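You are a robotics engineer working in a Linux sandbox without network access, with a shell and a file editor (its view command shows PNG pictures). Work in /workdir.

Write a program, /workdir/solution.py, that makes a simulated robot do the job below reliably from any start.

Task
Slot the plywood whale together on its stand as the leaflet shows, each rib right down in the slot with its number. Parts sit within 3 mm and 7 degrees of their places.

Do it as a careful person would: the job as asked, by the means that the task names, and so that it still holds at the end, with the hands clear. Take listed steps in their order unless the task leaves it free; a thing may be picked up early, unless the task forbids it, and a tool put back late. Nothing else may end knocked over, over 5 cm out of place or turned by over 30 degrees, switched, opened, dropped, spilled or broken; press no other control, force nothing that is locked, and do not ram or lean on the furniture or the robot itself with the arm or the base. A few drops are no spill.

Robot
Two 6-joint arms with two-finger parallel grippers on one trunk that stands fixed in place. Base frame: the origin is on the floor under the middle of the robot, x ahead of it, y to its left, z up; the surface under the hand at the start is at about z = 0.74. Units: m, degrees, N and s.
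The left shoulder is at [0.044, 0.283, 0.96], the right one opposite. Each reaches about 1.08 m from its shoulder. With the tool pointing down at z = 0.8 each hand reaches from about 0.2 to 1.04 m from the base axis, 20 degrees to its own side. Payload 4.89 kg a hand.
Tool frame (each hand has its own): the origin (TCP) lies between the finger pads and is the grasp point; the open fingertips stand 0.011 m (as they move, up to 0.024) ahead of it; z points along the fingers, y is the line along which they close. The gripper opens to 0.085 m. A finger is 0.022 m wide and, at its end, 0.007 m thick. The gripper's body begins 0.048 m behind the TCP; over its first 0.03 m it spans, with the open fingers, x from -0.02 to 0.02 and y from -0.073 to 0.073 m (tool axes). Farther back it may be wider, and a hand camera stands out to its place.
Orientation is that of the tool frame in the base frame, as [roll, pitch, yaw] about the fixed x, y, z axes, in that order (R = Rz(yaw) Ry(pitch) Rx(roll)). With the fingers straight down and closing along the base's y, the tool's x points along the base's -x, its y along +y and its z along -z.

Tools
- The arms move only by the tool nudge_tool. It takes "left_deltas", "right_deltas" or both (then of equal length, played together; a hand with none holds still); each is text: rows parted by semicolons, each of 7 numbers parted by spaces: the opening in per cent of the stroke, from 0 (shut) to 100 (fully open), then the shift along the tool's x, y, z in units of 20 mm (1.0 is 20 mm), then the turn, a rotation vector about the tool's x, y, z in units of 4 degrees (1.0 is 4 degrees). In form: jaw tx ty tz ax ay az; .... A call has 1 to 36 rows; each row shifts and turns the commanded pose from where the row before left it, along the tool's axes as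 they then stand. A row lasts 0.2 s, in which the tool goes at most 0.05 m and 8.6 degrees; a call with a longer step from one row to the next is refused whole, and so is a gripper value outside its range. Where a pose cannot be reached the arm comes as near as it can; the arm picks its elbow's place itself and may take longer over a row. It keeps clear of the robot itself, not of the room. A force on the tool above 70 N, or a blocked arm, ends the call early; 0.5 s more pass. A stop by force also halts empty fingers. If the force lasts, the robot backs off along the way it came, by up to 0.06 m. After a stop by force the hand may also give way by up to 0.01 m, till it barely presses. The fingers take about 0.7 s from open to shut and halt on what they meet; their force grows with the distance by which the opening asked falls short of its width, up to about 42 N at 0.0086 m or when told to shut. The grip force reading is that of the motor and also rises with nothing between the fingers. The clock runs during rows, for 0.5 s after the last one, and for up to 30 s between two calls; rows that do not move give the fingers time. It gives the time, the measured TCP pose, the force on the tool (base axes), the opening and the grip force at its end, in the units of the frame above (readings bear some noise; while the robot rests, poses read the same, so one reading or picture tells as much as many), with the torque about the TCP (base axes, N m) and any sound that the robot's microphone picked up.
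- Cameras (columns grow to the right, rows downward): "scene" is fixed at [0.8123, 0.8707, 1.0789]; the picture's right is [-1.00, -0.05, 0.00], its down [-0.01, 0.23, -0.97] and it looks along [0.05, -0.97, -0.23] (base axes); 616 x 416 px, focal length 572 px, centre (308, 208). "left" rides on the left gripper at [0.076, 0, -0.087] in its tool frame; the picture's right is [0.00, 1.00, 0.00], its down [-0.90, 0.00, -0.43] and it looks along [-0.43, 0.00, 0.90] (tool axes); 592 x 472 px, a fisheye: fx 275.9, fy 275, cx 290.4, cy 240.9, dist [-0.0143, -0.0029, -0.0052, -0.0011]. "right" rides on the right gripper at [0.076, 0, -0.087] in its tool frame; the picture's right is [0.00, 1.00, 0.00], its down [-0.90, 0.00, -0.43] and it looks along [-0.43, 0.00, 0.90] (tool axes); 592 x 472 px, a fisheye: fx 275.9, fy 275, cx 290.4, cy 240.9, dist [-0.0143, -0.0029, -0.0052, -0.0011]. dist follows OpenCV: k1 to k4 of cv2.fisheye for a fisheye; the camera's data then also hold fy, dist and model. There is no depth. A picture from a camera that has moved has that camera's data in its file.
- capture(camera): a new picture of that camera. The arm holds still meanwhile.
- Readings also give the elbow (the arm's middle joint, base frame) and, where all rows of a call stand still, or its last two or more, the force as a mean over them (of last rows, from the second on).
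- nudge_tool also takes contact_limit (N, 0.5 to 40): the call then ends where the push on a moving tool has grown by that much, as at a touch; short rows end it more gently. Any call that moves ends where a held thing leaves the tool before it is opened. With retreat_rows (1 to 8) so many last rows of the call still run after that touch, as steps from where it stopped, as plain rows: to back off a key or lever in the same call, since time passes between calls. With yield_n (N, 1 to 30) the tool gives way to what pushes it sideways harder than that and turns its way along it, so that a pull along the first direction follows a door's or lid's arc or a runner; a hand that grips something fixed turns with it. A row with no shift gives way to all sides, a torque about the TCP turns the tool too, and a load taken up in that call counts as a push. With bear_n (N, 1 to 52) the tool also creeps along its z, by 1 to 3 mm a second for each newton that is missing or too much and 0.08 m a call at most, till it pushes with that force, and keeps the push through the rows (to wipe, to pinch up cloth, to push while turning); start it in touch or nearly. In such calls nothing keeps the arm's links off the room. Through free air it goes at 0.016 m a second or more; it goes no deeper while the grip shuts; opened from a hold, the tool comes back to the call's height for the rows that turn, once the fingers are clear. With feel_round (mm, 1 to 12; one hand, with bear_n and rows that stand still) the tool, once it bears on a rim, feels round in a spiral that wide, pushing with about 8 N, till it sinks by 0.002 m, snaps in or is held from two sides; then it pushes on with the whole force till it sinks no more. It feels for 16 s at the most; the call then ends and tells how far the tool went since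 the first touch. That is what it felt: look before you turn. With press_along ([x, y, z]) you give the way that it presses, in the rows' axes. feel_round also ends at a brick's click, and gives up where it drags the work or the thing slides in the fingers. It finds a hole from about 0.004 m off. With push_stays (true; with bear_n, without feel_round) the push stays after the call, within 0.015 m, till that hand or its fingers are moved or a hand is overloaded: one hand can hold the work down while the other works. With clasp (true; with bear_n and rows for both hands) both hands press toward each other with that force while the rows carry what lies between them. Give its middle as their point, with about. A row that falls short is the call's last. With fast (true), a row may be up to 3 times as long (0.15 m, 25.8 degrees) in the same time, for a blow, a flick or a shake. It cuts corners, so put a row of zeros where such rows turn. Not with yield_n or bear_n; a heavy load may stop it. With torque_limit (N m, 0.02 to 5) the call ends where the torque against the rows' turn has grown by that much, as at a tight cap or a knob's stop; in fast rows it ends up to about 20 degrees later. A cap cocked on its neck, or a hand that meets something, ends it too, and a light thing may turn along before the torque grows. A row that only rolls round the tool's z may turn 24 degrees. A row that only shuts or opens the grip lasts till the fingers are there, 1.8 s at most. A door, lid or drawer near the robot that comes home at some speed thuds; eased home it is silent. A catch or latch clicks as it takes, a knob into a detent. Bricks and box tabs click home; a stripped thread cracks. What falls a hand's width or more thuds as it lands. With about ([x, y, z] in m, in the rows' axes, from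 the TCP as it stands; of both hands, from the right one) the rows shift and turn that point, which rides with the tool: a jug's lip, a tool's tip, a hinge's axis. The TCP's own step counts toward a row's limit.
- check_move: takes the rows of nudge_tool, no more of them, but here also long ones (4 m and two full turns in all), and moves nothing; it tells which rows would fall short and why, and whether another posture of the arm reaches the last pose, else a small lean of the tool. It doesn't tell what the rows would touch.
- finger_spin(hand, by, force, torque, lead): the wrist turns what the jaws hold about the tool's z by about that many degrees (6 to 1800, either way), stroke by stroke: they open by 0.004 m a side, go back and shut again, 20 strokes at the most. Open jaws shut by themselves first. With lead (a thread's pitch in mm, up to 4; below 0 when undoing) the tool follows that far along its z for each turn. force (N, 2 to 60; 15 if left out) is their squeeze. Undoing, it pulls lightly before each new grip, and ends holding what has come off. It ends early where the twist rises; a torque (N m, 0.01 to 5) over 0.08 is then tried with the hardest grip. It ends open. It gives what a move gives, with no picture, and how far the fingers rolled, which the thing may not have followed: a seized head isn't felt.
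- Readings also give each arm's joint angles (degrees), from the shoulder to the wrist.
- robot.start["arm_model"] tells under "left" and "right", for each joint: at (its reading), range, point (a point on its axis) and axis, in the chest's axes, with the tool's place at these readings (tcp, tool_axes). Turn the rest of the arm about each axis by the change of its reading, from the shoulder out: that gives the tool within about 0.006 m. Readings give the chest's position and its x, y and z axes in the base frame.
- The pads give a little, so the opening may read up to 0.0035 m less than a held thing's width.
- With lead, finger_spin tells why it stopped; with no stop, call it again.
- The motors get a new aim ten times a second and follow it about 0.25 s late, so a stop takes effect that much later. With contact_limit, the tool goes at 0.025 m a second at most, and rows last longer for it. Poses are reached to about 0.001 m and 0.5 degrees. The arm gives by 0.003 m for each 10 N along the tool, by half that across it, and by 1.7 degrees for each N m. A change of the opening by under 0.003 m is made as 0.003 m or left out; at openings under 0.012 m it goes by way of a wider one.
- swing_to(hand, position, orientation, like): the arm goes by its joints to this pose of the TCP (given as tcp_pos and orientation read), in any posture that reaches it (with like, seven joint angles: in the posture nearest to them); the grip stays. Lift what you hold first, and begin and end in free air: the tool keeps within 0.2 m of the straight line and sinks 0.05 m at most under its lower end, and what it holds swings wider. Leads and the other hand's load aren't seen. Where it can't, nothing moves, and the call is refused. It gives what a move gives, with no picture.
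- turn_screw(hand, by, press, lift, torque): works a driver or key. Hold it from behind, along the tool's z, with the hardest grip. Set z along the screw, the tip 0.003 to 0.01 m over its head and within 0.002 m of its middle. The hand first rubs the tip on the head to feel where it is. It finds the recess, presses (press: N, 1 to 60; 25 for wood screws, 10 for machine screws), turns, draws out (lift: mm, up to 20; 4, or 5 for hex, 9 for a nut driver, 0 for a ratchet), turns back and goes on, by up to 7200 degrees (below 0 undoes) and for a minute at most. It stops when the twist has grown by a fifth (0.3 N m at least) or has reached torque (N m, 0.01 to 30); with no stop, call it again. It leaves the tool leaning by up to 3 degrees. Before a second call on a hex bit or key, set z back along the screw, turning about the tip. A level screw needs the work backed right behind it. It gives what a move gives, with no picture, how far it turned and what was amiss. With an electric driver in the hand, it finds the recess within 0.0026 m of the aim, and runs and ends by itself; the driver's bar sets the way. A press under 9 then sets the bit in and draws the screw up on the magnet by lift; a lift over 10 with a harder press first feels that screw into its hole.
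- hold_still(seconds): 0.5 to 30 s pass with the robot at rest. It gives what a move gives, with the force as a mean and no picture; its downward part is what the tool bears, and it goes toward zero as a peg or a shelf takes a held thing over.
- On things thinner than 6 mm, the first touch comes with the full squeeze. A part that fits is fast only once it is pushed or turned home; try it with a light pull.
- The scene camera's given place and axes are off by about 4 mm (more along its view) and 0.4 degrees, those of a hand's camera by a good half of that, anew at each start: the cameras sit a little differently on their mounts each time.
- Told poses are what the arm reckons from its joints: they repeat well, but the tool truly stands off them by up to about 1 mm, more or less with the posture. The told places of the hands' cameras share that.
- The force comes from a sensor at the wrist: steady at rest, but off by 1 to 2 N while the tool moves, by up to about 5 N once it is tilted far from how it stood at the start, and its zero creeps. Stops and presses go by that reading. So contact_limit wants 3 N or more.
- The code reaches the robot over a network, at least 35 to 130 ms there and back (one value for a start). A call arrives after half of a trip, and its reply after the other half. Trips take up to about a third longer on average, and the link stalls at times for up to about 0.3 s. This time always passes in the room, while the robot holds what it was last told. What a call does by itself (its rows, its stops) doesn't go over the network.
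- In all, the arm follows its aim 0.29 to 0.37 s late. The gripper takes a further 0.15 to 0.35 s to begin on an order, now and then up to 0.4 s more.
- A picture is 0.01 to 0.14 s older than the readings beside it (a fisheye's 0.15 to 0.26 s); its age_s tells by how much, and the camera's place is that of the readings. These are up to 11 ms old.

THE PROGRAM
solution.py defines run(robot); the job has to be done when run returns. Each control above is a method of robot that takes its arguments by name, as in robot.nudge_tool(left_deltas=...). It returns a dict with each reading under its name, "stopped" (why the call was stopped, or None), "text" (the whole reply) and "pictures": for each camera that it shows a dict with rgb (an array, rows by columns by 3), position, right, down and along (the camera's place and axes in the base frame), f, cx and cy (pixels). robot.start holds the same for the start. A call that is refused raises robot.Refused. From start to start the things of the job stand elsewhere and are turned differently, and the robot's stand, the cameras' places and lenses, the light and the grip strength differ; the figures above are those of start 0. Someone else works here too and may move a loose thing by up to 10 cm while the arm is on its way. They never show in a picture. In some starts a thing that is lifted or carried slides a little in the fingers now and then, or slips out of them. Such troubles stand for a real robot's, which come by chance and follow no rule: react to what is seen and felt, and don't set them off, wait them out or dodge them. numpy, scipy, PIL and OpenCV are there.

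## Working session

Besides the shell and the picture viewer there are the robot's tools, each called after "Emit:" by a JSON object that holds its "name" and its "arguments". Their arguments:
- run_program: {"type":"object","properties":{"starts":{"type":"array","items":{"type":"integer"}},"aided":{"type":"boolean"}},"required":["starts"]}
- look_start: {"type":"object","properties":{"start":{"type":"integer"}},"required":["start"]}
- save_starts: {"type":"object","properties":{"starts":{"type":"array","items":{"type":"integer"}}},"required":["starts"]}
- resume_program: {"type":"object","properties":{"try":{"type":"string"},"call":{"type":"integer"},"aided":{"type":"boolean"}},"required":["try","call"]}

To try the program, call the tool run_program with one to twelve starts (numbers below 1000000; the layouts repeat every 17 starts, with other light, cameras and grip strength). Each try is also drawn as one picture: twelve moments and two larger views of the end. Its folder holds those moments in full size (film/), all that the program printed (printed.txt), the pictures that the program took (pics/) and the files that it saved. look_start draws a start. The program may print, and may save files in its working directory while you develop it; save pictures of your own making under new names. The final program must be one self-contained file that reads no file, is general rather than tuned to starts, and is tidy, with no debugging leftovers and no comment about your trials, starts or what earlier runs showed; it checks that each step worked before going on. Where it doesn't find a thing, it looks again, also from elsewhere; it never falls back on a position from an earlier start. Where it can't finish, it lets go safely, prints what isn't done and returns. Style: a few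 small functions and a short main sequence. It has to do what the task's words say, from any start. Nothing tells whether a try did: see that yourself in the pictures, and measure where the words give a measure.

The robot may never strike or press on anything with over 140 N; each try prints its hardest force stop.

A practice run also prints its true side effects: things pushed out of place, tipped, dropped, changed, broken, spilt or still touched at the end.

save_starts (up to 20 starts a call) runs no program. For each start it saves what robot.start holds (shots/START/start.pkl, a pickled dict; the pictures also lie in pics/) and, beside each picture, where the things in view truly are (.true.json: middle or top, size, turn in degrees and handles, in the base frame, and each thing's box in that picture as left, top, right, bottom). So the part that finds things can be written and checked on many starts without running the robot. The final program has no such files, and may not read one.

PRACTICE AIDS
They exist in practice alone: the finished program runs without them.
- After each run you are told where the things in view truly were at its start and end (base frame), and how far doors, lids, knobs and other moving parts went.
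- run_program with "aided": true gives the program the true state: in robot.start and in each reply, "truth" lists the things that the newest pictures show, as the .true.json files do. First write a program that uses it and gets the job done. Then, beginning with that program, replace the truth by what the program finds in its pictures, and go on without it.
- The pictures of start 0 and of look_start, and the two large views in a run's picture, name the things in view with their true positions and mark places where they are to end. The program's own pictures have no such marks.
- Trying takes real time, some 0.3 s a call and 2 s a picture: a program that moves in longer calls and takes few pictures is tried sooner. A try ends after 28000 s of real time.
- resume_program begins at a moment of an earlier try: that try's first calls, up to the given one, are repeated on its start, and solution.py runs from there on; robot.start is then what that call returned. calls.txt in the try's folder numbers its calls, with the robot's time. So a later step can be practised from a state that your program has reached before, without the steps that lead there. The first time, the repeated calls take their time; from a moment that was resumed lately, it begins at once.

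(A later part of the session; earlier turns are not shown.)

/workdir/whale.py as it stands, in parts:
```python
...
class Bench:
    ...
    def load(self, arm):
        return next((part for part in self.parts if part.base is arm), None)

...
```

Emit:
{"name": "run_program", "arguments": {"starts": [221,222,223,224,225]}}

```text
start 221: the program ran to its end; ended at 1200 s after 542 calls; force stops 0; side effects: none; picture: runs/055_start221/film.png
truly, at the start (base frame, m): whale stand middle [0.818, -0.063, 0.752], turned -94.0 degrees; forked post middle [0.736, 0.323, 0.788], turned -12.0 degrees; forked post middle [0.675, -0.324, 0.788], turned 15.0 degrees; whale spine middle [0.972, 0.001, 0.798], turned -88.0 degrees; whale rib middle [0.878, 0.268, 0.793], turned -12.0 degrees; whale rib middle [0.843, -0.37, 0.791], turned 15.0 degrees; whale rib middle [0.745, -0.295, 0.788], turned 15.0 degrees; whale rib middle [0.783, 0.187, 0.785], turned -12.0 degrees; whale rib middle [0.815, -0.266, 0.782], turned 15.0 degrees; whale rib middle [0.855, 0.163, 0.778], turned -12.0 degrees; whale rib middle [0.772, -0.396, 0.775], turned 15.0 degrees; whale rib middle [0.806, 0.289, 0.771], turned -12.0 degrees; whale rib middle [0.699, -0.411, 0.768], turned 15.0 degrees; whale rib middle [0.721, 0.252, 0.764], turned -12.0 degrees; water spout middle [0.706, 0.186, 0.779], turned -12.0 degrees; tail fluke middle [0.962, -0.313, 0.757], turned -13.0 degrees
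truly, at the end (base frame, m): whale stand middle [0.819, -0.063, 0.752], turned -94.0 degrees; forked post middle [0.825, 0.028, 0.792], turned -94.0 degrees; forked post middle [0.813, -0.154, 0.792], turned -94.0 degrees; whale spine middle [0.818, -0.079, 0.849], turned -94.0 degrees; whale rib middle [0.825, 0.041, 0.839], turned -94.0 degrees; whale rib middle [0.824, 0.015, 0.838], turned -94.0 degrees; whale rib middle [0.822, -0.011, 0.835], turned -94.0 degrees; whale rib middle [0.821, -0.037, 0.832], turned 86.0 degrees; whale rib middle [0.819, -0.063, 0.829], turned -94.0 degrees; whale rib middle [0.817, -0.089, 0.828], turned 86.0 degrees; whale rib middle [0.815, -0.115, 0.828], turned -93.0 degrees; whale rib middle [0.814, -0.141, 0.831], turned 86.0 degrees; whale rib middle [0.812, -0.167, 0.835], turned -94.0 degrees; whale rib middle [0.81, -0.193, 0.842], turned 86.0 degrees; water spout middle [0.827, 0.069, 0.886], turned -94.0 degrees; tail fluke middle [0.806, -0.257, 0.893], turned -94.0 degrees
The whale is slotted together.

start 222: the program ran to its end; ended at 1218 s after 560 calls; force stops 0; side effects: none; picture: runs/055_start222/film.png
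truly, at the start (base frame, m): whale stand middle [0.807, -0.069, 0.752], turned -84.0 degrees; forked post middle [0.683, 0.309, 0.788], turned -3.0 degrees; forked post middle [0.681, -0.389, 0.788], turned 10.0 degrees; whale spine middle [0.909, -0.016, 0.798], turned -90.0 degrees; whale rib middle [0.831, 0.278, 0.793], turned -3.0 degrees; whale rib middle [0.844, -0.451, 0.791], turned 10.0 degrees; whale rib middle [0.754, -0.367, 0.788], turned 10.0 degrees; whale rib middle [0.751, 0.182, 0.785], turned -3.0 degrees; whale rib middle [0.826, -0.345, 0.782], turned 10.0 degrees; whale rib middle [0.826, 0.17, 0.778], turned -3.0 degrees; whale rib middle [0.771, -0.471, 0.775], turned 10.0 degrees; whale rib middle [0.757, 0.287, 0.771], turned -3.0 degrees; whale rib middle [0.696, -0.478, 0.768], turned 10.0 degrees; whale rib middle [0.679, 0.236, 0.764], turned -3.0 degrees; water spout middle [0.675, 0.169, 0.779], turned -3.0 degrees; tail fluke middle [0.957, -0.387, 0.757], turned 0.0 degrees
truly, at the end (base frame, m): whale stand middle [0.807, -0.068, 0.752], turned -84.0 degrees; forked post middle [0.797, 0.022, 0.792], turned -84.0 degrees; forked post middle [0.817, -0.159, 0.792], turned -84.0 degrees; whale spine middle [0.809, -0.085, 0.849], turned -84.0 degrees; whale rib middle [0.796, 0.035, 0.839], turned -84.0 degrees; whale rib middle [0.799, 0.009, 0.838], turned 96.0 degrees; whale rib middle [0.802, -0.017, 0.835], turned 95.0 degrees; whale rib middle [0.805, -0.043, 0.832], turned 96.0 degrees; whale rib middle [0.807, -0.069, 0.829], turned -84.0 degrees; whale rib middle [0.81, -0.095, 0.828], turned 96.0 degrees; whale rib middle [0.813, -0.12, 0.828], turned -85.0 degrees; whale rib middle [0.816, -0.146, 0.831], turned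 96.0 degrees; whale rib middle [0.819, -0.172, 0.835], turned -84.0 degrees; whale rib middle [0.821, -0.198, 0.842], turned -84.0 degrees; water spout middle [0.793, 0.063, 0.886], turned -84.0 degrees; tail fluke middle [0.829, -0.262, 0.893], turned -83.0 degrees
The whale is slotted together.

start 223: the program ran to its end; ended at 1270 s after 578 calls; force stops 0; side effects: none; picture: runs/055_start223/film.png
truly, at the start (base frame, m): whale stand middle [0.828, -0.021, 0.752], turned -79.0 degrees; forked post middle [0.788, 0.374, 0.788], turned 0.0 degrees; forked post middle [0.724, -0.268, 0.788], turned 5.0 degrees; whale spine middle [1.008, -0.035, 0.798], turned -78.0 degrees; whale rib middle [0.938, 0.351, 0.793], turned 0.0 degrees; whale rib middle [0.881, -0.344, 0.791], turned 5.0 degrees; whale rib middle [0.798, -0.253, 0.788], turned 5.0 degrees; whale rib middle [0.863, 0.251, 0.785], turned 0.0 degrees; whale rib middle [0.872, -0.236, 0.782], turned 5.0 degrees; whale rib middle [0.938, 0.243, 0.778], turned 0.0 degrees; whale rib middle [0.807, -0.357, 0.775], turned 5.0 degrees; whale rib middle [0.863, 0.356, 0.771], turned 0.0 degrees; whale rib middle [0.732, -0.358, 0.768], turned 5.0 degrees; whale rib middle [0.788, 0.301, 0.764], turned 0.0 degrees; water spout middle [0.788, 0.234, 0.779], turned 0.0 degrees; tail fluke middle [1.052, -0.334, 0.757], turned -30.0 degrees
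truly, at the end (base frame, m): whale stand middle [0.828, -0.021, 0.752], turned -79.0 degrees; forked post middle [0.81, 0.068, 0.792], turned -79.0 degrees; forked post middle [0.846, -0.111, 0.792], turned -79.0 degrees; whale spine middle [0.831, -0.037, 0.849], turned -79.0 degrees; whale rib middle [0.808, 0.08, 0.839], turned 101.0 degrees; whale rib middle [0.813, 0.055, 0.838], turned -79.0 degrees; whale rib middle [0.818, 0.029, 0.835], turned -79.0 degrees; whale rib middle [0.823, 0.004, 0.832], turned 102.0 degrees; whale rib middle [0.828, -0.022, 0.829], turned -79.0 degrees; whale rib middle [0.834, -0.047, 0.828], turned 102.0 degrees; whale rib middle [0.839, -0.072, 0.828], turned -79.0 degrees; whale rib middle [0.844, -0.098, 0.831], turned 102.0 degrees; whale rib middle [0.849, -0.123, 0.835], turned -79.0 degrees; whale rib middle [0.854, -0.149, 0.842], turned 102.0 degrees; water spout middle [0.802, 0.108, 0.886], turned -79.0 degrees; tail fluke middle [0.867, -0.212, 0.893], turned -79.0 degrees
The whale is slotted together.

start 224: the program ran to its end; ended at 2080 s after 872 calls; force stops 0; side effects: wh rib10 on the floor; picture: runs/055_start224/film.png
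truly, at the start (base frame, m): whale stand middle [0.763, 0.004, 0.752], turned -68.0 degrees; forked post middle [0.73, 0.352, 0.788], turned -2.0 degrees; forked post middle [0.713, -0.22, 0.788], turned -13.0 degrees; whale spine middle [0.961, -0.048, 0.798], turned -89.0 degrees; whale rib middle [0.879, 0.325, 0.793], turned -2.0 degrees; whale rib middle [0.841, -0.339, 0.791], turned -13.0 degrees; whale rib middle [0.789, -0.227, 0.788], turned -13.0 degrees; whale rib middle [0.801, 0.227, 0.785], turned -2.0 degrees; whale rib middle [0.864, -0.234, 0.782], turned -13.0 degrees; whale rib middle [0.875, 0.217, 0.778], turned -2.0 degrees; whale rib middle [0.766, -0.329, 0.775], turned -13.0 degrees; whale rib middle [0.804, 0.332, 0.771], turned -2.0 degrees; whale rib middle [0.694, -0.308, 0.768], turned -13.0 degrees; whale rib middle [0.727, 0.279, 0.764], turned -2.0 degrees; water spout middle [0.725, 0.212, 0.779], turned -2.0 degrees; tail fluke middle [0.946, -0.349, 0.757], turned -2.0 degrees
truly, at the end (base frame, m): whale stand middle [0.761, 0.003, 0.752], turned -69.0 degrees; forked post middle [0.728, 0.088, 0.792], turned -68.0 degrees; forked post middle [0.794, -0.082, 0.792], turned -68.0 degrees; whale spine middle [0.767, -0.012, 0.849], turned -68.0 degrees; whale rib middle [0.723, 0.1, 0.839], turned -69.0 degrees; whale rib middle [0.733, 0.075, 0.838], turned 111.0 degrees; whale rib middle [0.742, 0.051, 0.835], turned -69.0 degrees; whale rib middle [0.752, 0.027, 0.832], turned 113.0 degrees; whale rib middle [0.761, 0.003, 0.829], turned -69.0 degrees; whale rib middle [0.77, -0.021, 0.828], turned -69.0 degrees; whale rib middle [0.78, -0.045, 0.828], turned 111.0 degrees; whale rib middle [0.79, -0.07, 0.831],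 turned 111.0 degrees; whale rib middle [0.799, -0.094, 0.836], turned -68.0 degrees; water spout middle [0.725, 0.213, 0.779], turned -2.0 degrees; tail fluke middle [0.946, -0.349, 0.757], turned -2.0 degrees; slotted rack middle [0.78, -0.276, 0.75], turned -103.0 degrees
post 1: the stand is not where it was
rib 7: it has slipped out of the fingers
rib 10: it has slipped out of the fingers
rib 10: it or its seat is nowhere to be seen
rib 10: there is no grip within reach
rib 10: there is no grip within reach
rib 10: there is no grip within reach
rib 10: there is no grip within reach
rib 10: there is no grip within reach
rib 10: there is no grip within reach
rib 10: there is no grip within reach
rib 10: there is no grip within reach
rib 10: there is no grip within reach
rib 10: there is no grip within reach
rib 10: there is no grip within reach
rib 10: there is no grip within reach
rib 10: there is no grip within reach
rib 10: there is no grip within reach
rib 10: there is no grip within reach
Stopped: the rib 10 could not be fitted
Not done: rib 10, spout, fluke

start 225: the program ran to its end; ended at 1281 s after 583 calls; force stops 0; side effects: none; picture: runs/055_start225/film.png
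truly, at the start (base frame, m): whale stand middle [0.85, -0.111, 0.752], turned -107.0 degrees; forked post middle [0.697, 0.222, 0.788], turned 19.0 degrees; forked post middle [0.725, -0.379, 0.788], turned -16.0 degrees; whale spine middle [0.984, -0.109, 0.798], turned -90.0 degrees; whale rib middle [0.847, 0.248, 0.793], turned 19.0 degrees; whale rib middle [0.846, -0.504, 0.791], turned -16.0 degrees; whale rib middle [0.8, -0.39, 0.788], turned -16.0 degrees; whale rib middle [0.808, 0.129, 0.785], turned 19.0 degrees; whale rib middle [0.875, -0.4, 0.782], turned -16.0 degrees; whale rib middle [0.882, 0.146, 0.778], turned 19.0 degrees; whale rib middle [0.772, -0.491, 0.775], turned -16.0 degrees; whale rib middle [0.774, 0.229, 0.771], turned 19.0 degrees; whale rib middle [0.701, -0.466, 0.768], turned -16.0 degrees; whale rib middle [0.721, 0.153, 0.764], turned 19.0 degrees; water spout middle [0.742, 0.09, 0.779], turned 19.0 degrees; tail fluke middle [1.069, -0.42, 0.757], turned 14.0 degrees
truly, at the end (base frame, m): whale stand middle [0.85, -0.111, 0.752], turned -107.0 degrees; forked post middle [0.876, -0.024, 0.792], turned -107.0 degrees; forked post middle [0.824, -0.198, 0.792], turned -106.0 degrees; whale spine middle [0.846, -0.126, 0.849], turned -107.0 degrees; whale rib middle [0.88, -0.011, 0.839], turned -107.0 degrees; whale rib middle [0.872, -0.036, 0.838], turned 73.0 degrees; whale rib middle [0.865, -0.061, 0.835], turned -107.0 degrees; whale rib middle [0.858, -0.086, 0.832], turned 73.0 degrees; whale rib middle [0.85, -0.111, 0.829], turned -106.0 degrees; whale rib middle [0.843, -0.136, 0.828], turned 73.0 degrees; whale rib middle [0.835, -0.161, 0.828], turned -107.0 degrees; whale rib middle [0.828, -0.186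, 0.831], turned 73.0 degrees; whale rib middle [0.821, -0.211, 0.835], turned -107.0 degrees; whale rib middle [0.813, -0.236, 0.842], turned -105.0 degrees; water spout middle [0.888, 0.015, 0.886], turned 73.0 degrees; tail fluke middle [0.795, -0.297, 0.893], turned -107.0 degrees
The whale is slotted together.
```

View /workdir/runs/055_start224/film.png

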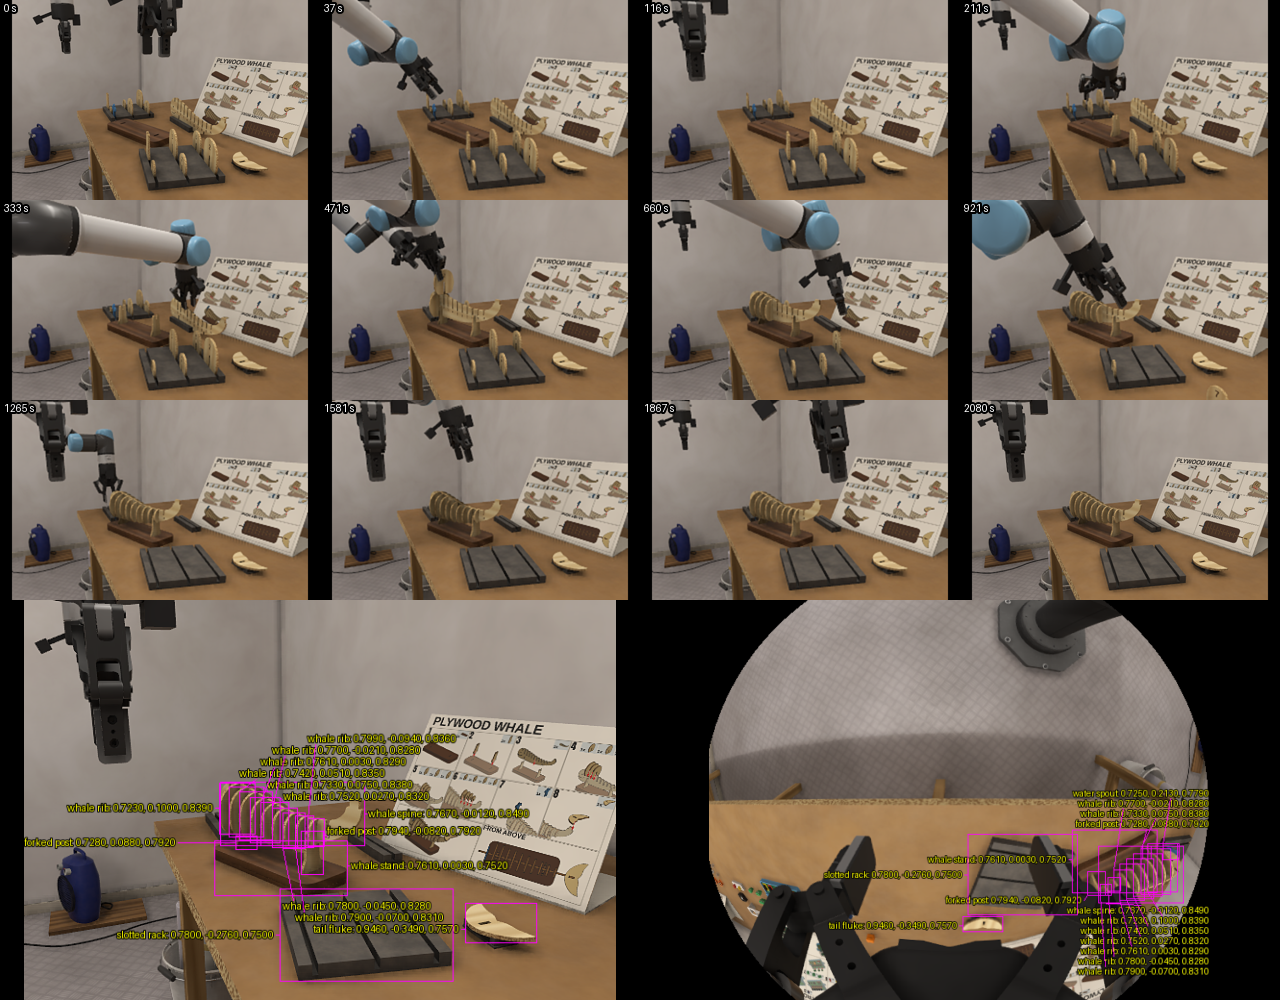

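```bash
cd /workdir; ls runs/055_start224 runs/055_start224/film; ls runs/055_start224/pics | grep png | wc -l; head -5 runs/055_start224/calls.txt; cat drop.py; cat t21.py; cat t23.py
```

```text
runs/055_start224:
calls.txt
film
film.png
pics
printed.txt
solution.py

runs/055_start224/film:
00_0s.png
01_37s.png
02_116s.png
03_211s.png
04_333s.png
05_471s.png
06_660s.png
07_921s.png
08_1265s.png
09_1581s.png
10_1867s.png
11_2080s.png
299
1 2.5 s nudge_tool
2 5.0 s nudge_tool
3 5.0 s capture
4 7.6 s nudge_tool
5 7.6 s capture
"""full run in which some parts are let fall on purpose, to practise the recovery"""
import sys; sys.path.insert(0,'/workdir')
import dev,whale as W
from dev import *
def forced(names,rng):
    carry=W.carry;done=set()
    def c(b,arm,p):
        if p.name in names and p.name not in done:
            done.add(p.name);move=arm.move
            def m(*way,**k):
                del arm.move
                poses=[q for a,c in zip([arm.aim,*way],way) for q in between(a,c)]
                n=int(rng.integers(2,max(3,min(13,len(poses)))));move(*poses[:n]) if False else [move(*[w for w in way if any(near(w,q,.1,.1) for q in poses[:n])],poses[n-1])]
                dprint('  DROP',p.name,'row',n,'of',len(poses),(p.middle*1e3).round())
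                w=arm.width;arm.set_jaw(min(w+10,STROKE));arm.set_jaw(0)
                raise Dropped('let fall')
            arm.move=m
        return carry(b,arm,p)
    W.carry=c
def go(robot,names):
    dev.logged();r=Proxy(robot);forced(names,np.random.default_rng(my_start()))
    b=W.Bench(r);W.survey(b);W.pair_posts(b)
    last=max(i for i,p in enumerate(b.parts) if p.name in names)
    for i,p in enumerate(b.parts[:last+1]):
        if i>2 and p.name not in names and not(p is b.ribs[2] and 'fluke' in names or p is b.ribs[8] and 'spout' in names): continue
        try: W.fit_in(b,p)
        except Trouble as e:
            print('Stopped',e)
            for a in b.arms:
                with contextlib.suppress(Trouble): W.withdraw(b,a)
            if i<3: break
    print('not seated',[p.name for p in b.parts if p.name in names and not is_seated(b,p)])
import sys,glob,re
for d in sorted(glob.glob('runs/0*')):
    try: L=open(d+'/dev.txt').read().split('\n')
    except: continue
    if d[5:8]=='048': continue
    part=None;k=0;out=[];state=None
    for i,l in enumerate(L):
        g=re.match(r'(post \d|rib \d+|spine|spout|fluke) #',l)
        if g: part=g[1]
        if l.startswith('  grip'): grip=l
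        if l.startswith('  picked'):
            k+=1
            if 'slipped' in l: out.append('lift%d %s OUT in pick'%(k,part))
            for m in L[i+1:i+5]:
                g=re.search(r'confirm #\d+ \[(\d+), \d+\] (\w+ ?\d*) ([\d.]+)/([\d.]+) .*moved (\S+) (\S+) (\S+) (\S+) (\S+) (\S+)',m)
                if g:
                    v=[float(x.strip('[],') or 0) for x in g.groups()[2:]]
                    if max(map(abs,v[2:5]))>3 or max(map(abs,v[5:]))>4: out.append('lift%d %s slid %s'%(k,part,v[2:]))
                    break
        if 'RECOVER' in l and 'slipped' in l: out.append('lift%d %s OUT'%(k,part))
    if k>=10 or out: print(d[5:],k,' | '.join(out))
"""the carrying routes of a layout"""
from dev import *
for i in map(int,sys.argv[1:]):
    b=Bench(Fake());from_truth(b,truth_of(i));pair_posts(b);print('layout',i)
    for p in b.parts:
        for a in b.arms: a.local=a.aim=a.berth;a.width=a.jaw=STROKE
        gr=choose_grip(b,p)
        if gr:
            arm=gr.arm;arm.local=arm.aim=shift(z=LIFT)@p.pose@gr.take;arm.width=gr.width;p.put(arm,inv(gr.hold),IN_HAND)
            way=[];arm.move=lambda *w,**k:way.extend(w);low=[];lr=b.low_route
            b.low_route=lambda a,g:low.append(lr(a,g)) or low[-1]
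            t=time.time();carry(b,arm,p);t=time.time()-t;del arm.move,b.low_route
            at=lambda T:'%d,%d,%d'%(*apply(T@p.local,p.plate.centre)[:2]*1e3,apply(T@p.local,p.plate.points)[:,2].min()*1e3-740)
            w=[at(x) for x in [arm.aim,*way]];w=[x for k,x in enumerate(w) if x not in w[:k]]
            print('  %-7s %s %.1fs %s'%(p.name,arm.name[0],t,'low' if low and low[0] else 'OLD'),' > '.join(w),'grip x %.0f'%(gr.hold[0,3]*1e3) if p is b.spine else '',flush=True)
        p.base,p.local=p.seat,np.eye(4)
```

```bash
cd /workdir; cat > t30.py <<'EOF'
import sys,glob,json,re,os
d=sys.argv[1];t0,t1=map(float,sys.argv[2:4])
calls=[l.split() for l in open(d+'/calls.txt')]
pics=sorted(glob.glob(d+'/pics/*.json'))
k=0
names=[os.path.basename(p) for p in pics]
caps=[c for c in calls if c[3]=='capture']
own=[p for p in pics if not os.path.basename(p).startswith('000')]
print(len(caps),len(own),names[:6])
m={c[0]:p for c,p in zip(caps,own)}
for c in calls:
    if t0<=float(c[1])<=t1:
        x=''
        if c[0] in m:
            j=json.load(open(m[c[0]]));x=os.path.basename(m[c[0]])+' '+str([round(v,3) for v in j['position']])
        print(*c,x)
EOF
python t30.py runs/055_start224 1225 1345; ls runs/055_start224/pics | tail -4
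```

```text
296 296 ['000_left.json', '000_right.json', '000_scene.json', '003_left.json', '006_left.json', '009_left.json']
547 1225.7 s nudge_tool 
548 1230.8 s nudge_tool 
549 1230.9 s capture 597_left.json [0.616, 0.282, 0.898]
550 1264.6 s nudge_tool 
551 1264.6 s capture 600_left.json [0.731, 0.393, 0.894]
552 1266.8 s nudge_tool 
553 1268.2 s nudge_tool 
554 1269.7 s nudge_tool 
555 1273.4 s nudge_tool 
556 1274.2 s nudge_tool 
557 1275.5 s nudge_tool 
558 1277.4 s nudge_tool 
559 1280.2 s nudge_tool 
560 1280.2 s capture 609_left.json [0.532, 0.3, 1.044]
561 1282.8 s nudge_tool 
562 1282.8 s capture 611_left.json [0.764, 0.268, 1.056]
563 1285.4 s nudge_tool 
564 1285.4 s capture 613_left.json [0.648, 0.121, 1.053]
565 1289.5 s nudge_tool 
566 1291.8 s nudge_tool 
567 1291.8 s capture 616_right.json [0.533, -0.3, 1.044]
568 1294.4 s nudge_tool 
569 1294.5 s capture 618_right.json [0.764, -0.268, 1.055]
570 1297.0 s nudge_tool 
571 1297.1 s capture 620_right.json [0.649, -0.123, 1.052]
572 1300.6 s nudge_tool 
573 1300.6 s capture 622_right.json [0.731, -0.171, 0.929]
574 1304.3 s nudge_tool 
575 1304.4 s capture 624_right.json [0.697, 0.002, 0.994]
576 1307.9 s nudge_tool 
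577 1308.0 s capture 626_right.json [0.571, -0.013, 0.913]
578 1312.4 s nudge_tool 
579 1316.9 s nudge_tool 
580 1317.0 s capture 629_left.json [0.737, 0.136, 0.963]
581 1320.5 s nudge_tool 
582 1320.5 s capture 631_left.json [0.695, 0.002, 0.995]
583 1322.9 s nudge_tool 
584 1323.0 s capture 633_left.json [0.595, -0.093, 0.915]
927_right.json
927_right.png
929_right.json
929_right.png
```

```bash
cd /workdir; cat > solution.py <<'EOF'
def run(robot):
    s=robot.start
    for k in s:
        if k not in('pictures','truth','arm_model','text'): print(k,s[k])
    print(s['text'][:600])
    robot.hold_still(seconds=2)
EOF
python t23.py 3 2>&1 | tail -18; python t21.py | tail -22 | cut -c1-220
```

```text
layout 3
  post 1  l 2.1s low 730,351,30 > 770,351,110 > 768,157,110 > 768,157,70 > 728,88,70 
  post 2  r 1.3s low 713,-220,30 > 713,-220,55 > 797,-80,70 
  spine   r 1.1s low 961,-48,30 > 936,-48,80 > 769,-11,134 grip x -10
  rib 1   l 1.3s low 879,324,30 > 879,299,80 > 793,140,185 > 724,100,185 
  rib 2   r 1.8s low 840,-338,30 > 900,-338,150 > 863,75,150 > 863,75,180 > 733,75,180 
  rib 3   r 1.7s low 789,-227,30 > 789,-167,150 > 783,-17,175 > 743,51,175 
  rib 4   l 1.5s low 801,227,30 > 801,227,55 > 822,67,169 > 753,27,169 
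  rib 5   r 1.5s low 864,-234,30 > 904,-234,110 > 875,-61,163 > 763,3,163 
  rib 6   l 1.6s low 875,216,30 > 875,216,55 > 842,19,158 > 772,-20,158 
  rib 7   r 2.3s low 765,-328,30 > 845,-328,190 > 895,-109,156 > 782,-44,156 
  rib 8   l 1.3s low 804,331,30 > 829,331,80 > 857,43,80 > 857,43,155 > 792,-68,155 
  rib 9   r 1.2s low 693,-307,30 > 718,-307,80 > 762,-162,80 > 762,-162,156 > 802,-92,156 
  rib 10  l 1.2s low 727,278,30 > 752,278,80 > 876,-4,159 > 811,-116,159 
  spout   l 1.6s low 725,211,30 > 750,211,80 > 783,165,80 > 783,165,183 > 713,125,183 
  fluke   r 1.1s low 946,-349,38 > 946,-324,88 > 905,-216,211 > 835,-176,211 
047_start125 16 lift4 rib 1 slid [-1.8, 0.5, 7.2, 0.3, -9.0, 0.0] | lift7 rib 4 slid [-0.0, 0.2, 23.9, 0.0, -0.9, 1.2] | lift11 rib 8 OUT in pick | lift11 rib 8 OUT
047_start126 15 
047_start127 16 
047_start128 18 lift4 rib 1 slid [-0.3, -0.3, 24.3, 0.2, 0.6, 0.0] | lift6 rib 3 slid [7.7, 0.1, 14.0, 0.7, 0.1, 0.1] | lift10 rib 7 OUT
047_start129 15 
047_start131 18 lift1 post 1 slid [-2.0, -0.9, 24.2, 0.9, -7.0, -0.1] | lift3 post 2 slid [0.2, 0.2, 5.2, 0.3, -0.5, 2.4] | lift12 rib 8 OUT
047_start133 15 
050_start121 16 
050_start130 17 lift2 post 2 OUT | lift8 rib 4 slid [1.6, -1.3, 1.9, 1.2, 4.3, 1.4] | lift16 fluke slid [4.0, 2.1, -1.6, 4.4, -2.8, 4.7]
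050_start131 19 lift8 rib 5 slid [11.4, 0.0, 15.6, 0.8, 0.4, 0.2] | lift13 rib 10 OUT | lift14 rib 10 OUT
050_start204 1 lift1 post 1 OUT
050_start205 15 lift6 rib 3 slid [2.0, 0.0, 2.0, 0.0, 4.1, -0.4]
050_start208 16 
051_start128 17 
053_start150 15 
053_start151 16 lift14 spout slid [-7.7, 0.7, 24.4, -0.2, -13.2, -0.5]
053_start152 19 lift3 spine slid [-0.2, 0.3, 4.9, 0.4, -0.0, -0.1] | lift7 rib 4 slid [17.3, 0.3, 19.3, 0.9, 0.1, 0.6] | lift14 rib 10 OUT
053_start153 15 
053_start154 15 
053_start155 17 lift2 post 2 slid [-0.1, 0.8, 3.6, -0.3, -0.1, -0.0] | lift7 rib 4 slid [1.6, 0.1, 1.1, -0.1, 4.1, 0.8] | lift15 spout slid [-0.6, 0.6, 5.0, -0.1, -1.8, 0.3]
053_start156 15 
053_start157 16 
```

Emit:
{"name": "resume_program", "arguments": {"try": "runs/055_start224", "call": 555, "aided": true}}

```text
start 224: the program ran to its end; ended at 1276 s after 1 calls; force stops 0; side effects: wh rib10 on the floor; picture: runs/056_start224/film.png
truly, at the start (base frame, m): whale stand middle [0.763, 0.004, 0.752], turned -68.0 degrees; forked post middle [0.73, 0.352, 0.788], turned -2.0 degrees; forked post middle [0.713, -0.22, 0.788], turned -13.0 degrees; whale spine middle [0.961, -0.048, 0.798], turned -89.0 degrees; whale rib middle [0.879, 0.325, 0.793], turned -2.0 degrees; whale rib middle [0.841, -0.339, 0.791], turned -13.0 degrees; whale rib middle [0.789, -0.227, 0.788], turned -13.0 degrees; whale rib middle [0.801, 0.227, 0.785], turned -2.0 degrees; whale rib middle [0.864, -0.234, 0.782], turned -13.0 degrees; whale rib middle [0.875, 0.217, 0.778], turned -2.0 degrees; whale rib middle [0.766, -0.329, 0.775], turned -13.0 degrees; whale rib middle [0.804, 0.332, 0.771], turned -2.0 degrees; whale rib middle [0.694, -0.308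, 0.768], turned -13.0 degrees; whale rib middle [0.727, 0.279, 0.764], turned -2.0 degrees; water spout middle [0.725, 0.212, 0.779], turned -2.0 degrees; tail fluke middle [0.946, -0.349, 0.757], turned -2.0 degrees
truly, at the end (base frame, m): whale stand middle [0.761, 0.003, 0.752], turned -69.0 degrees; forked post middle [0.728, 0.088, 0.792], turned -68.0 degrees; forked post middle [0.794, -0.082, 0.792], turned -68.0 degrees; whale spine middle [0.767, -0.012, 0.849], turned -68.0 degrees; whale rib middle [0.723, 0.1, 0.839], turned -69.0 degrees; whale rib middle [0.733, 0.075, 0.838], turned 111.0 degrees; whale rib middle [0.742, 0.051, 0.835], turned -69.0 degrees; whale rib middle [0.752, 0.027, 0.832], turned 113.0 degrees; whale rib middle [0.761, 0.003, 0.829], turned -69.0 degrees; whale rib middle [0.77, -0.021, 0.828], turned -69.0 degrees; whale rib middle [0.78, -0.045, 0.828], turned 111.0 degrees; whale rib middle [0.79, -0.07, 0.831], turned 111.0 degrees; whale rib middle [0.799, -0.094, 0.836], turned -68.0 degrees; whale rib middle [-0.463, 0.285, 0.017], turned 91.0 degrees; water spout middle [0.725, 0.213, 0.779], turned -2.0 degrees; tail fluke middle [0.946, -0.349, 0.757], turned -2.0 degrees
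stopped stopped in row 11 (left hand): the held thing left the tool; the commanded pose is now the measured one
clock 1273.4
left_tcp_pos [0.7892, 0.1876, 0.8905]
left_orientation [-179.3, 5.7, 128.6]
left_wrist_force [-0.1, 0.0, -0.4]
left_moment [-0.01, -0.03, 0.02]
left_width 0.0
left_grip_force 28.2
left_joint angles [6.1, 40.6, 0.0, 73.1, 117.3, 85.4, -45.2]
left_elbow [0.3342, 0.3839, 1.283]
right_tcp_pos [0.4796, -0.429, 1.04]
right_orientation [179.9, 0.1, 179.9]
right_wrist_force [1.2, 0.2, -0.3]
right_moment [0.02, 0.18, 0.01]
right_width 0.0848
right_grip_force 0.1
right_joint angles [-20.0, -11.3, 0.0, 115.3, 104.1, 89.8, -19.9]
right_elbow [-0.0159, -0.3851, 1.377]
left joints allow a turn about the tool's z of [130.0, -220.0]
chest position [0.0001, -0.0, 0.9599]
chest axes [[1.0, 0.0001, 0.0], [-0.0001, 1.0, -0.0001], [0.0, 0.0001, 1.0]]
stopped in row 11 (left hand) the held thing left the tool; the commanded pose is now the measured one
clock: 1273.4
left_tcp_pos: [0.7892, 0.1876, 0.8905]
left_orientation: [-179.3, 5.7, 128.6]
left_wrist_force: [-0.1, 0.0, -0.4]
left_moment: [-0.01, -0.03, 0.02]
left_width: 0.0
left_grip_force: 28.2
left_joint angles: [6.1, 40.6, 0.0, 73.1, 117.3, 85.4, -45.2]
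left_elbow: [0.3342, 0.3839, 1.283]
right_tcp_pos: [0.4796, -0.429, 1.04]
right_orientation: [179.9, 0.1, 179.9]
right_wrist_force: [1.2, 0.2, -0.3]
right_moment: [0.02, 0.18, 0.01]
right_width: 0.0848
right_grip_force: 0.1
right_joint angles: [-20.0, -11.3, 0.0, 115.3, 104.1, 89.8, -19.9]
right_elbow: [-0.0159, -0.3851, 1.377]
left joi
```

```bash
cd /workdir; grep -H "left the tool" runs/*/dev.txt | grep -v "^runs/048" | cut -c1-120; for f in $(grep -l "left the tool" runs/*/dev.txt | grep -v 048); do echo $f; grep -A30 "left the tool" $f | grep "ASTRAY.*True\|^survey\|^rib\|^post\|PROVIS" | head -4 | cut -c1-200; done
```

```text
runs/028_start45/dev.txt:   # 62 nudge_tool STOPPED stopped in row 9 (left hand): the held thing left the tool; the comm
runs/028_start45/dev.txt:  placed #62 TROUBLE the left arm did not get there: stopped in row 9 (left hand): the held thi
runs/028_start55/dev.txt:   # 497 nudge_tool STOPPED stopped in row 7 (right hand): the held thing left the tool; the co
runs/028_start55/dev.txt:survey #497 TROUBLE the right arm did not get there: stopped in row 7 (right hand): the held th
runs/028_start55/dev.txt:  GAVE UP #497 TROUBLE the right arm did not get there: stopped in row 7 (right hand): the held
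runs/038_start102/dev.txt:   # 287 nudge_tool STOPPED stopped in row 8 (right hand): the held thing left the tool; the c
runs/038_start102/dev.txt:  placed #287 TROUBLE the right arm did not get there: stopped in row 8 (right hand): the held
runs/038_start102/dev.txt:  RECOVER #287 the right arm did not get there: stopped in row 8 (right hand): the held thing 
runs/038_start105/dev.txt:   # 296 nudge_tool STOPPED stopped in row 13 (right hand): the held thing left the tool; the 
runs/038_start105/dev.txt:  placed #296 TROUBLE the right arm did not get there: stopped in row 13 (right hand): the hel
runs/038_start105/dev.txt:  RECOVER #296 the right arm did not get there: stopped in row 13 (right hand): the held thing
runs/038_start108/dev.txt:   # 450 nudge_tool STOPPED stopped in row 7 (right hand): the held thing left the tool; the c
runs/042_start110/dev.txt:   # 660 nudge_tool STOPPED stopped in row 1 (left hand): the held thing left the tool; the co
runs/042_start110/dev.txt:   # 661 nudge_tool STOPPED stopped in row 5 (left hand): the held thing left the tool; the co
runs/045_start121/dev.txt:   # 299 nudge_tool STOPPED stopped in row 9 (left hand): the held thing left the tool; the co
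runs/045_start130/dev.txt:   # 427 nudge_tool STOPPED stopped in row 12 (left hand): the held thing left the tool; the c
runs/047_start125/dev.txt:   # 504 nudge_tool STOPPED stopped in row 4 (left hand): the held thing left the tool; the co
runs/047_start128/dev.txt:   # 507 nudge_tool STOPPED stopped in row 18 (right hand): the held thing left the tool; the 
runs/047_start131/dev.txt:   # 371 nudge_tool STOPPED stopped in row 10 (left hand): the held thing left the tool; the c
runs/050_start130/dev.txt:   # 73 nudge_tool STOPPED stopped in row 8 (left hand): the held thing left the tool; the com
runs/050_start131/dev.txt:   # 443 nudge_tool STOPPED stopped in row 9 (right hand): the held thing left the tool; the c
runs/050_start131/dev.txt:   # 504 nudge_tool STOPPED stopped in row 15 (left hand): the held thing left the tool; the c
runs/050_start204/dev.txt:   # 46 nudge_tool STOPPED stopped in row 9 (right hand): the held thing left the tool; the co
runs/053_start152/dev.txt:   # 479 nudge_tool STOPPED stopped in row 13 (left hand): the held thing left the tool; the c
runs/028_start45/dev.txt
survey #115  ['-0.6 1.2 3.7 -0.3 0.1 0.1', '-0.0 0.5 -0.1 -0.2 0.1 0.1'] missing ['post 2']
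survey #167  ['-0.6 1.2 3.7 -0.2 0.2 0.0', '0.1 0.4 0.1 -0.2 0.1 0.1'] missing ['post 2']
survey #219  ['-0.5 1.2 3.7 -0.3 0.1 0.0', '-0.3 -0.0 -0.0 -0.3 0.1 0.1'] missing ['post 2']
survey #271  ['-0.7 1.1 3.2 -0.2 0.2 0.1', '-0.1 -0.0 -0.2 -0.3 0.1 0.1'] missing ['post 2']
runs/028_start55/dev.txt
survey #497 TROUBLE the right arm did not get there: stopped in row 7 (right hand): the held thing left the tool; the commanded pose is now the measured one ['-0.8 -0.3 -0.8 -0.2 -0.1 0.1', '-0.8 1.8 
runs/038_start102/dev.txt
  ASTRAY rib 7 True [ 810.3 -394.3  766.5] yaw -93.66 zrow [ 0.  -5.9 84.1] match 0.78 vs truth [ 0. -1.  3.]
survey #314  ['-0.2 0.7 3.8 0.3 0.2 0.4', '1.2 1.4 -0.0 0.0 0.0 0.2'] missing ['holder']
  grip PROVISIONAL right swing [  1.   6. -10.] at [ 0. -0. 17.] lean 0 spare 146 width 53 closing 174
rib 8 #354 t=774 03:28:50
runs/038_start105/dev.txt
survey #349  ['-2.3 -0.2 1.0 -0.1 0.1 0.2', '1.2 1.6 4.1 -0.2 0.1 0.1'] missing ['holder', 'rib 7']
runs/038_start108/dev.txt
  ASTRAY fluke True [ 984.7 -232.7  803.8] yaw 13.96 zrow [ 38.6 -51.4  -0.1] match 0.74 vs truth [ 1.  0. -0.]
survey #509  ['0.2 0.5 1.0 -0.2 -0.1 0.0', '3.5 -0.8 0.5 0.1 0.2 0.1'] missing []
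  grip PROVISIONAL right swing [  4. -19.  14.] at [  3. -12.  -0.] lean 0 spare 62 width 6 closing -70
runs/042_start110/dev.txt
survey #661 TROUBLE it has slipped out of the fingers ['-1.5 1.1 -2.3 0.0 -0.1 -0.2', '0.5 -0.2 -0.1 -0.0 0.1 -0.1'] missing []
  ASTRAY rib 10 [0.66 0.44 0.74] 6 True [664.5 435.9 746.2] yaw 102.10 zrow [  1.2  -9.2 -80.7] match 0.74 vs truth [-0. -0.  3.]
  ASTRAY spout [0.66 0.16 0.74] 6 True [638.  185.5 742.9] yaw 46.01 zrow [ -0.3   0.  -89.7] match 0.90 vs truth [ 0. -0. -0.]
survey #726  ['-1.4 0.9 -2.5 0.0 -0.1 -0.2', '0.5 -0.4 -0.1 -0.1 0.1 -0.1'] missing []
runs/045_start121/dev.txt
  ASTRAY rib 6 [0.89 0.24 0.76] 6 True [878.9 251.5 763.6] yaw 143.15 zrow [-1.2 -1.1 88.4] match 0.74 vs truth [-1. -0.  1.]
survey #339  ['-0.5 -2.0 -5.7 -0.2 -0.0 -0.1', '1.4 0.7 3.6 0.1 -0.0 0.0'] missing []
  grip PROVISIONAL left swing [ 0. -0. 59.] at [-0. -0. 15.] lean 0 spare 92 width 60 closing 6
rib 7 #379 t=835 10:41:59
runs/045_start130/dev.txt
  ASTRAY spout [0.62 0.27 0.74] 6 True [633.6 252.  743.1] yaw -141.57 zrow [ -0.6  -0.3 -89.3] match 0.84 vs truth [-1. -0. -0.]
survey #468  ['-0.3 -0.2 -1.7 -0.5 0.2 -0.0', '0.2 0.8 2.3 0.3 0.0 -0.2'] missing []
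  grip PROVISIONAL left swing [  0.  -1. -52.] at [  0.  24. -17.] lean 0 spare 358 width 56 closing 180
  grip PROVISIONAL right swing [ 41. -19.  65.] at [-18.   6.  20.] lean 0 spare 7 width 42 closing -138
runs/047_start125/dev.txt
survey #542  ['-1.5 -0.5 -2.7 -0.1 -0.0 -0.0', '-0.6 -0.5 -4.5 -0.2 0.1 0.3'] missing []
rib 9 #569 t=1343 11:56:27
rib 10 #596 t=1421 11:57:56
runs/047_start128/dev.txt
  ASTRAY rib 7 [ 0.67 -0.07  0.74] 6 True [651.3 -65.1 743.2] yaw -16.00 zrow [ 1.1 -0.2 88.9] match 0.85 vs truth [ 0. -0.  0.]
survey #559  ['1.1 -3.3 0.2 0.0 -0.1 0.0', '1.5 -1.0 4.0 -0.1 -0.2 0.0'] missing []
  grip PROVISIONAL right swing [ -1.  -1. -16.] at [-0.  0. 16.] lean 0 spare 243 width 58 closing 90
rib 8 #603 t=1304 11:55:34
runs/047_start131/dev.txt
survey #410  ['-2.5 1.4 1.9 -0.2 0.2 -0.2', '1.9 1.2 4.5 0.1 0.1 0.3'] missing []
rib 9 #439 t=1005 11:50:39
rib 10 #469 t=1077 11:52:19
runs/050_start130/dev.txt
survey #112  ['0.6 0.2 -1.3 -0.5 0.1 0.1', '0.7 0.9 2.1 0.3 -0.1 -0.1'] missing []
rib 1 #164 t=353 21:00:18
runs/050_start131/dev.txt
  ASTRAY rib 10 [0.8  0.14 0.76] 6 True [794.7 129.9 762.9] yaw 172.60 zrow [ -3.4   0.3 -86.6] match 0.80 vs truth [-0. -0. -0.]
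survey #494  ['-2.3 1.2 1.8 -0.1 0.1 -0.1', '1.8 0.8 4.0 -0.0 0.1 0.3'] missing []
  grip PROVISIONAL left swing [-0. -3. -7.] at [  0.   0. -19.] lean 0 spare 148 width 37 closing 90
  ASTRAY rib 10 [0.78 0.13 0.76] 6 True [769.2 129.6 762.7] yaw 159.44 zrow [ -2.6   0.2 -87.4] match 0.77 vs truth [ 0. -0. -0.]
runs/050_start204/dev.txt
survey #193  ['0.4 -0.5 -3.4 -0.1 0.0 -0.1', '2.2 -2.7 0.6 -0.2 0.4 -0.3'] missing ['post 1']
survey #343  ['0.4 -0.8 -3.1 -0.2 -0.0 -0.0', '1.9 -2.9 0.7 -0.2 0.4 -0.3'] missing ['post 1']
runs/053_start152/dev.txt
  ASTRAY rib 10 [0.86 0.35 0.76] 6 True [861.  352.2 763.3] yaw 3.07 zrow [  3.5   0.3 -86.5] match 0.87 vs truth [ 0. -1.  0.]
survey #530  ['-1.6 0.3 -3.4 -0.1 0.2 -0.1', '1.8 0.9 2.6 -0.0 -0.1 -0.1'] missing []
  grip PROVISIONAL left swing [-0. -2.  3.] at [  0.   0. -19.] lean 0 spare 133 width 37 closing -90
```

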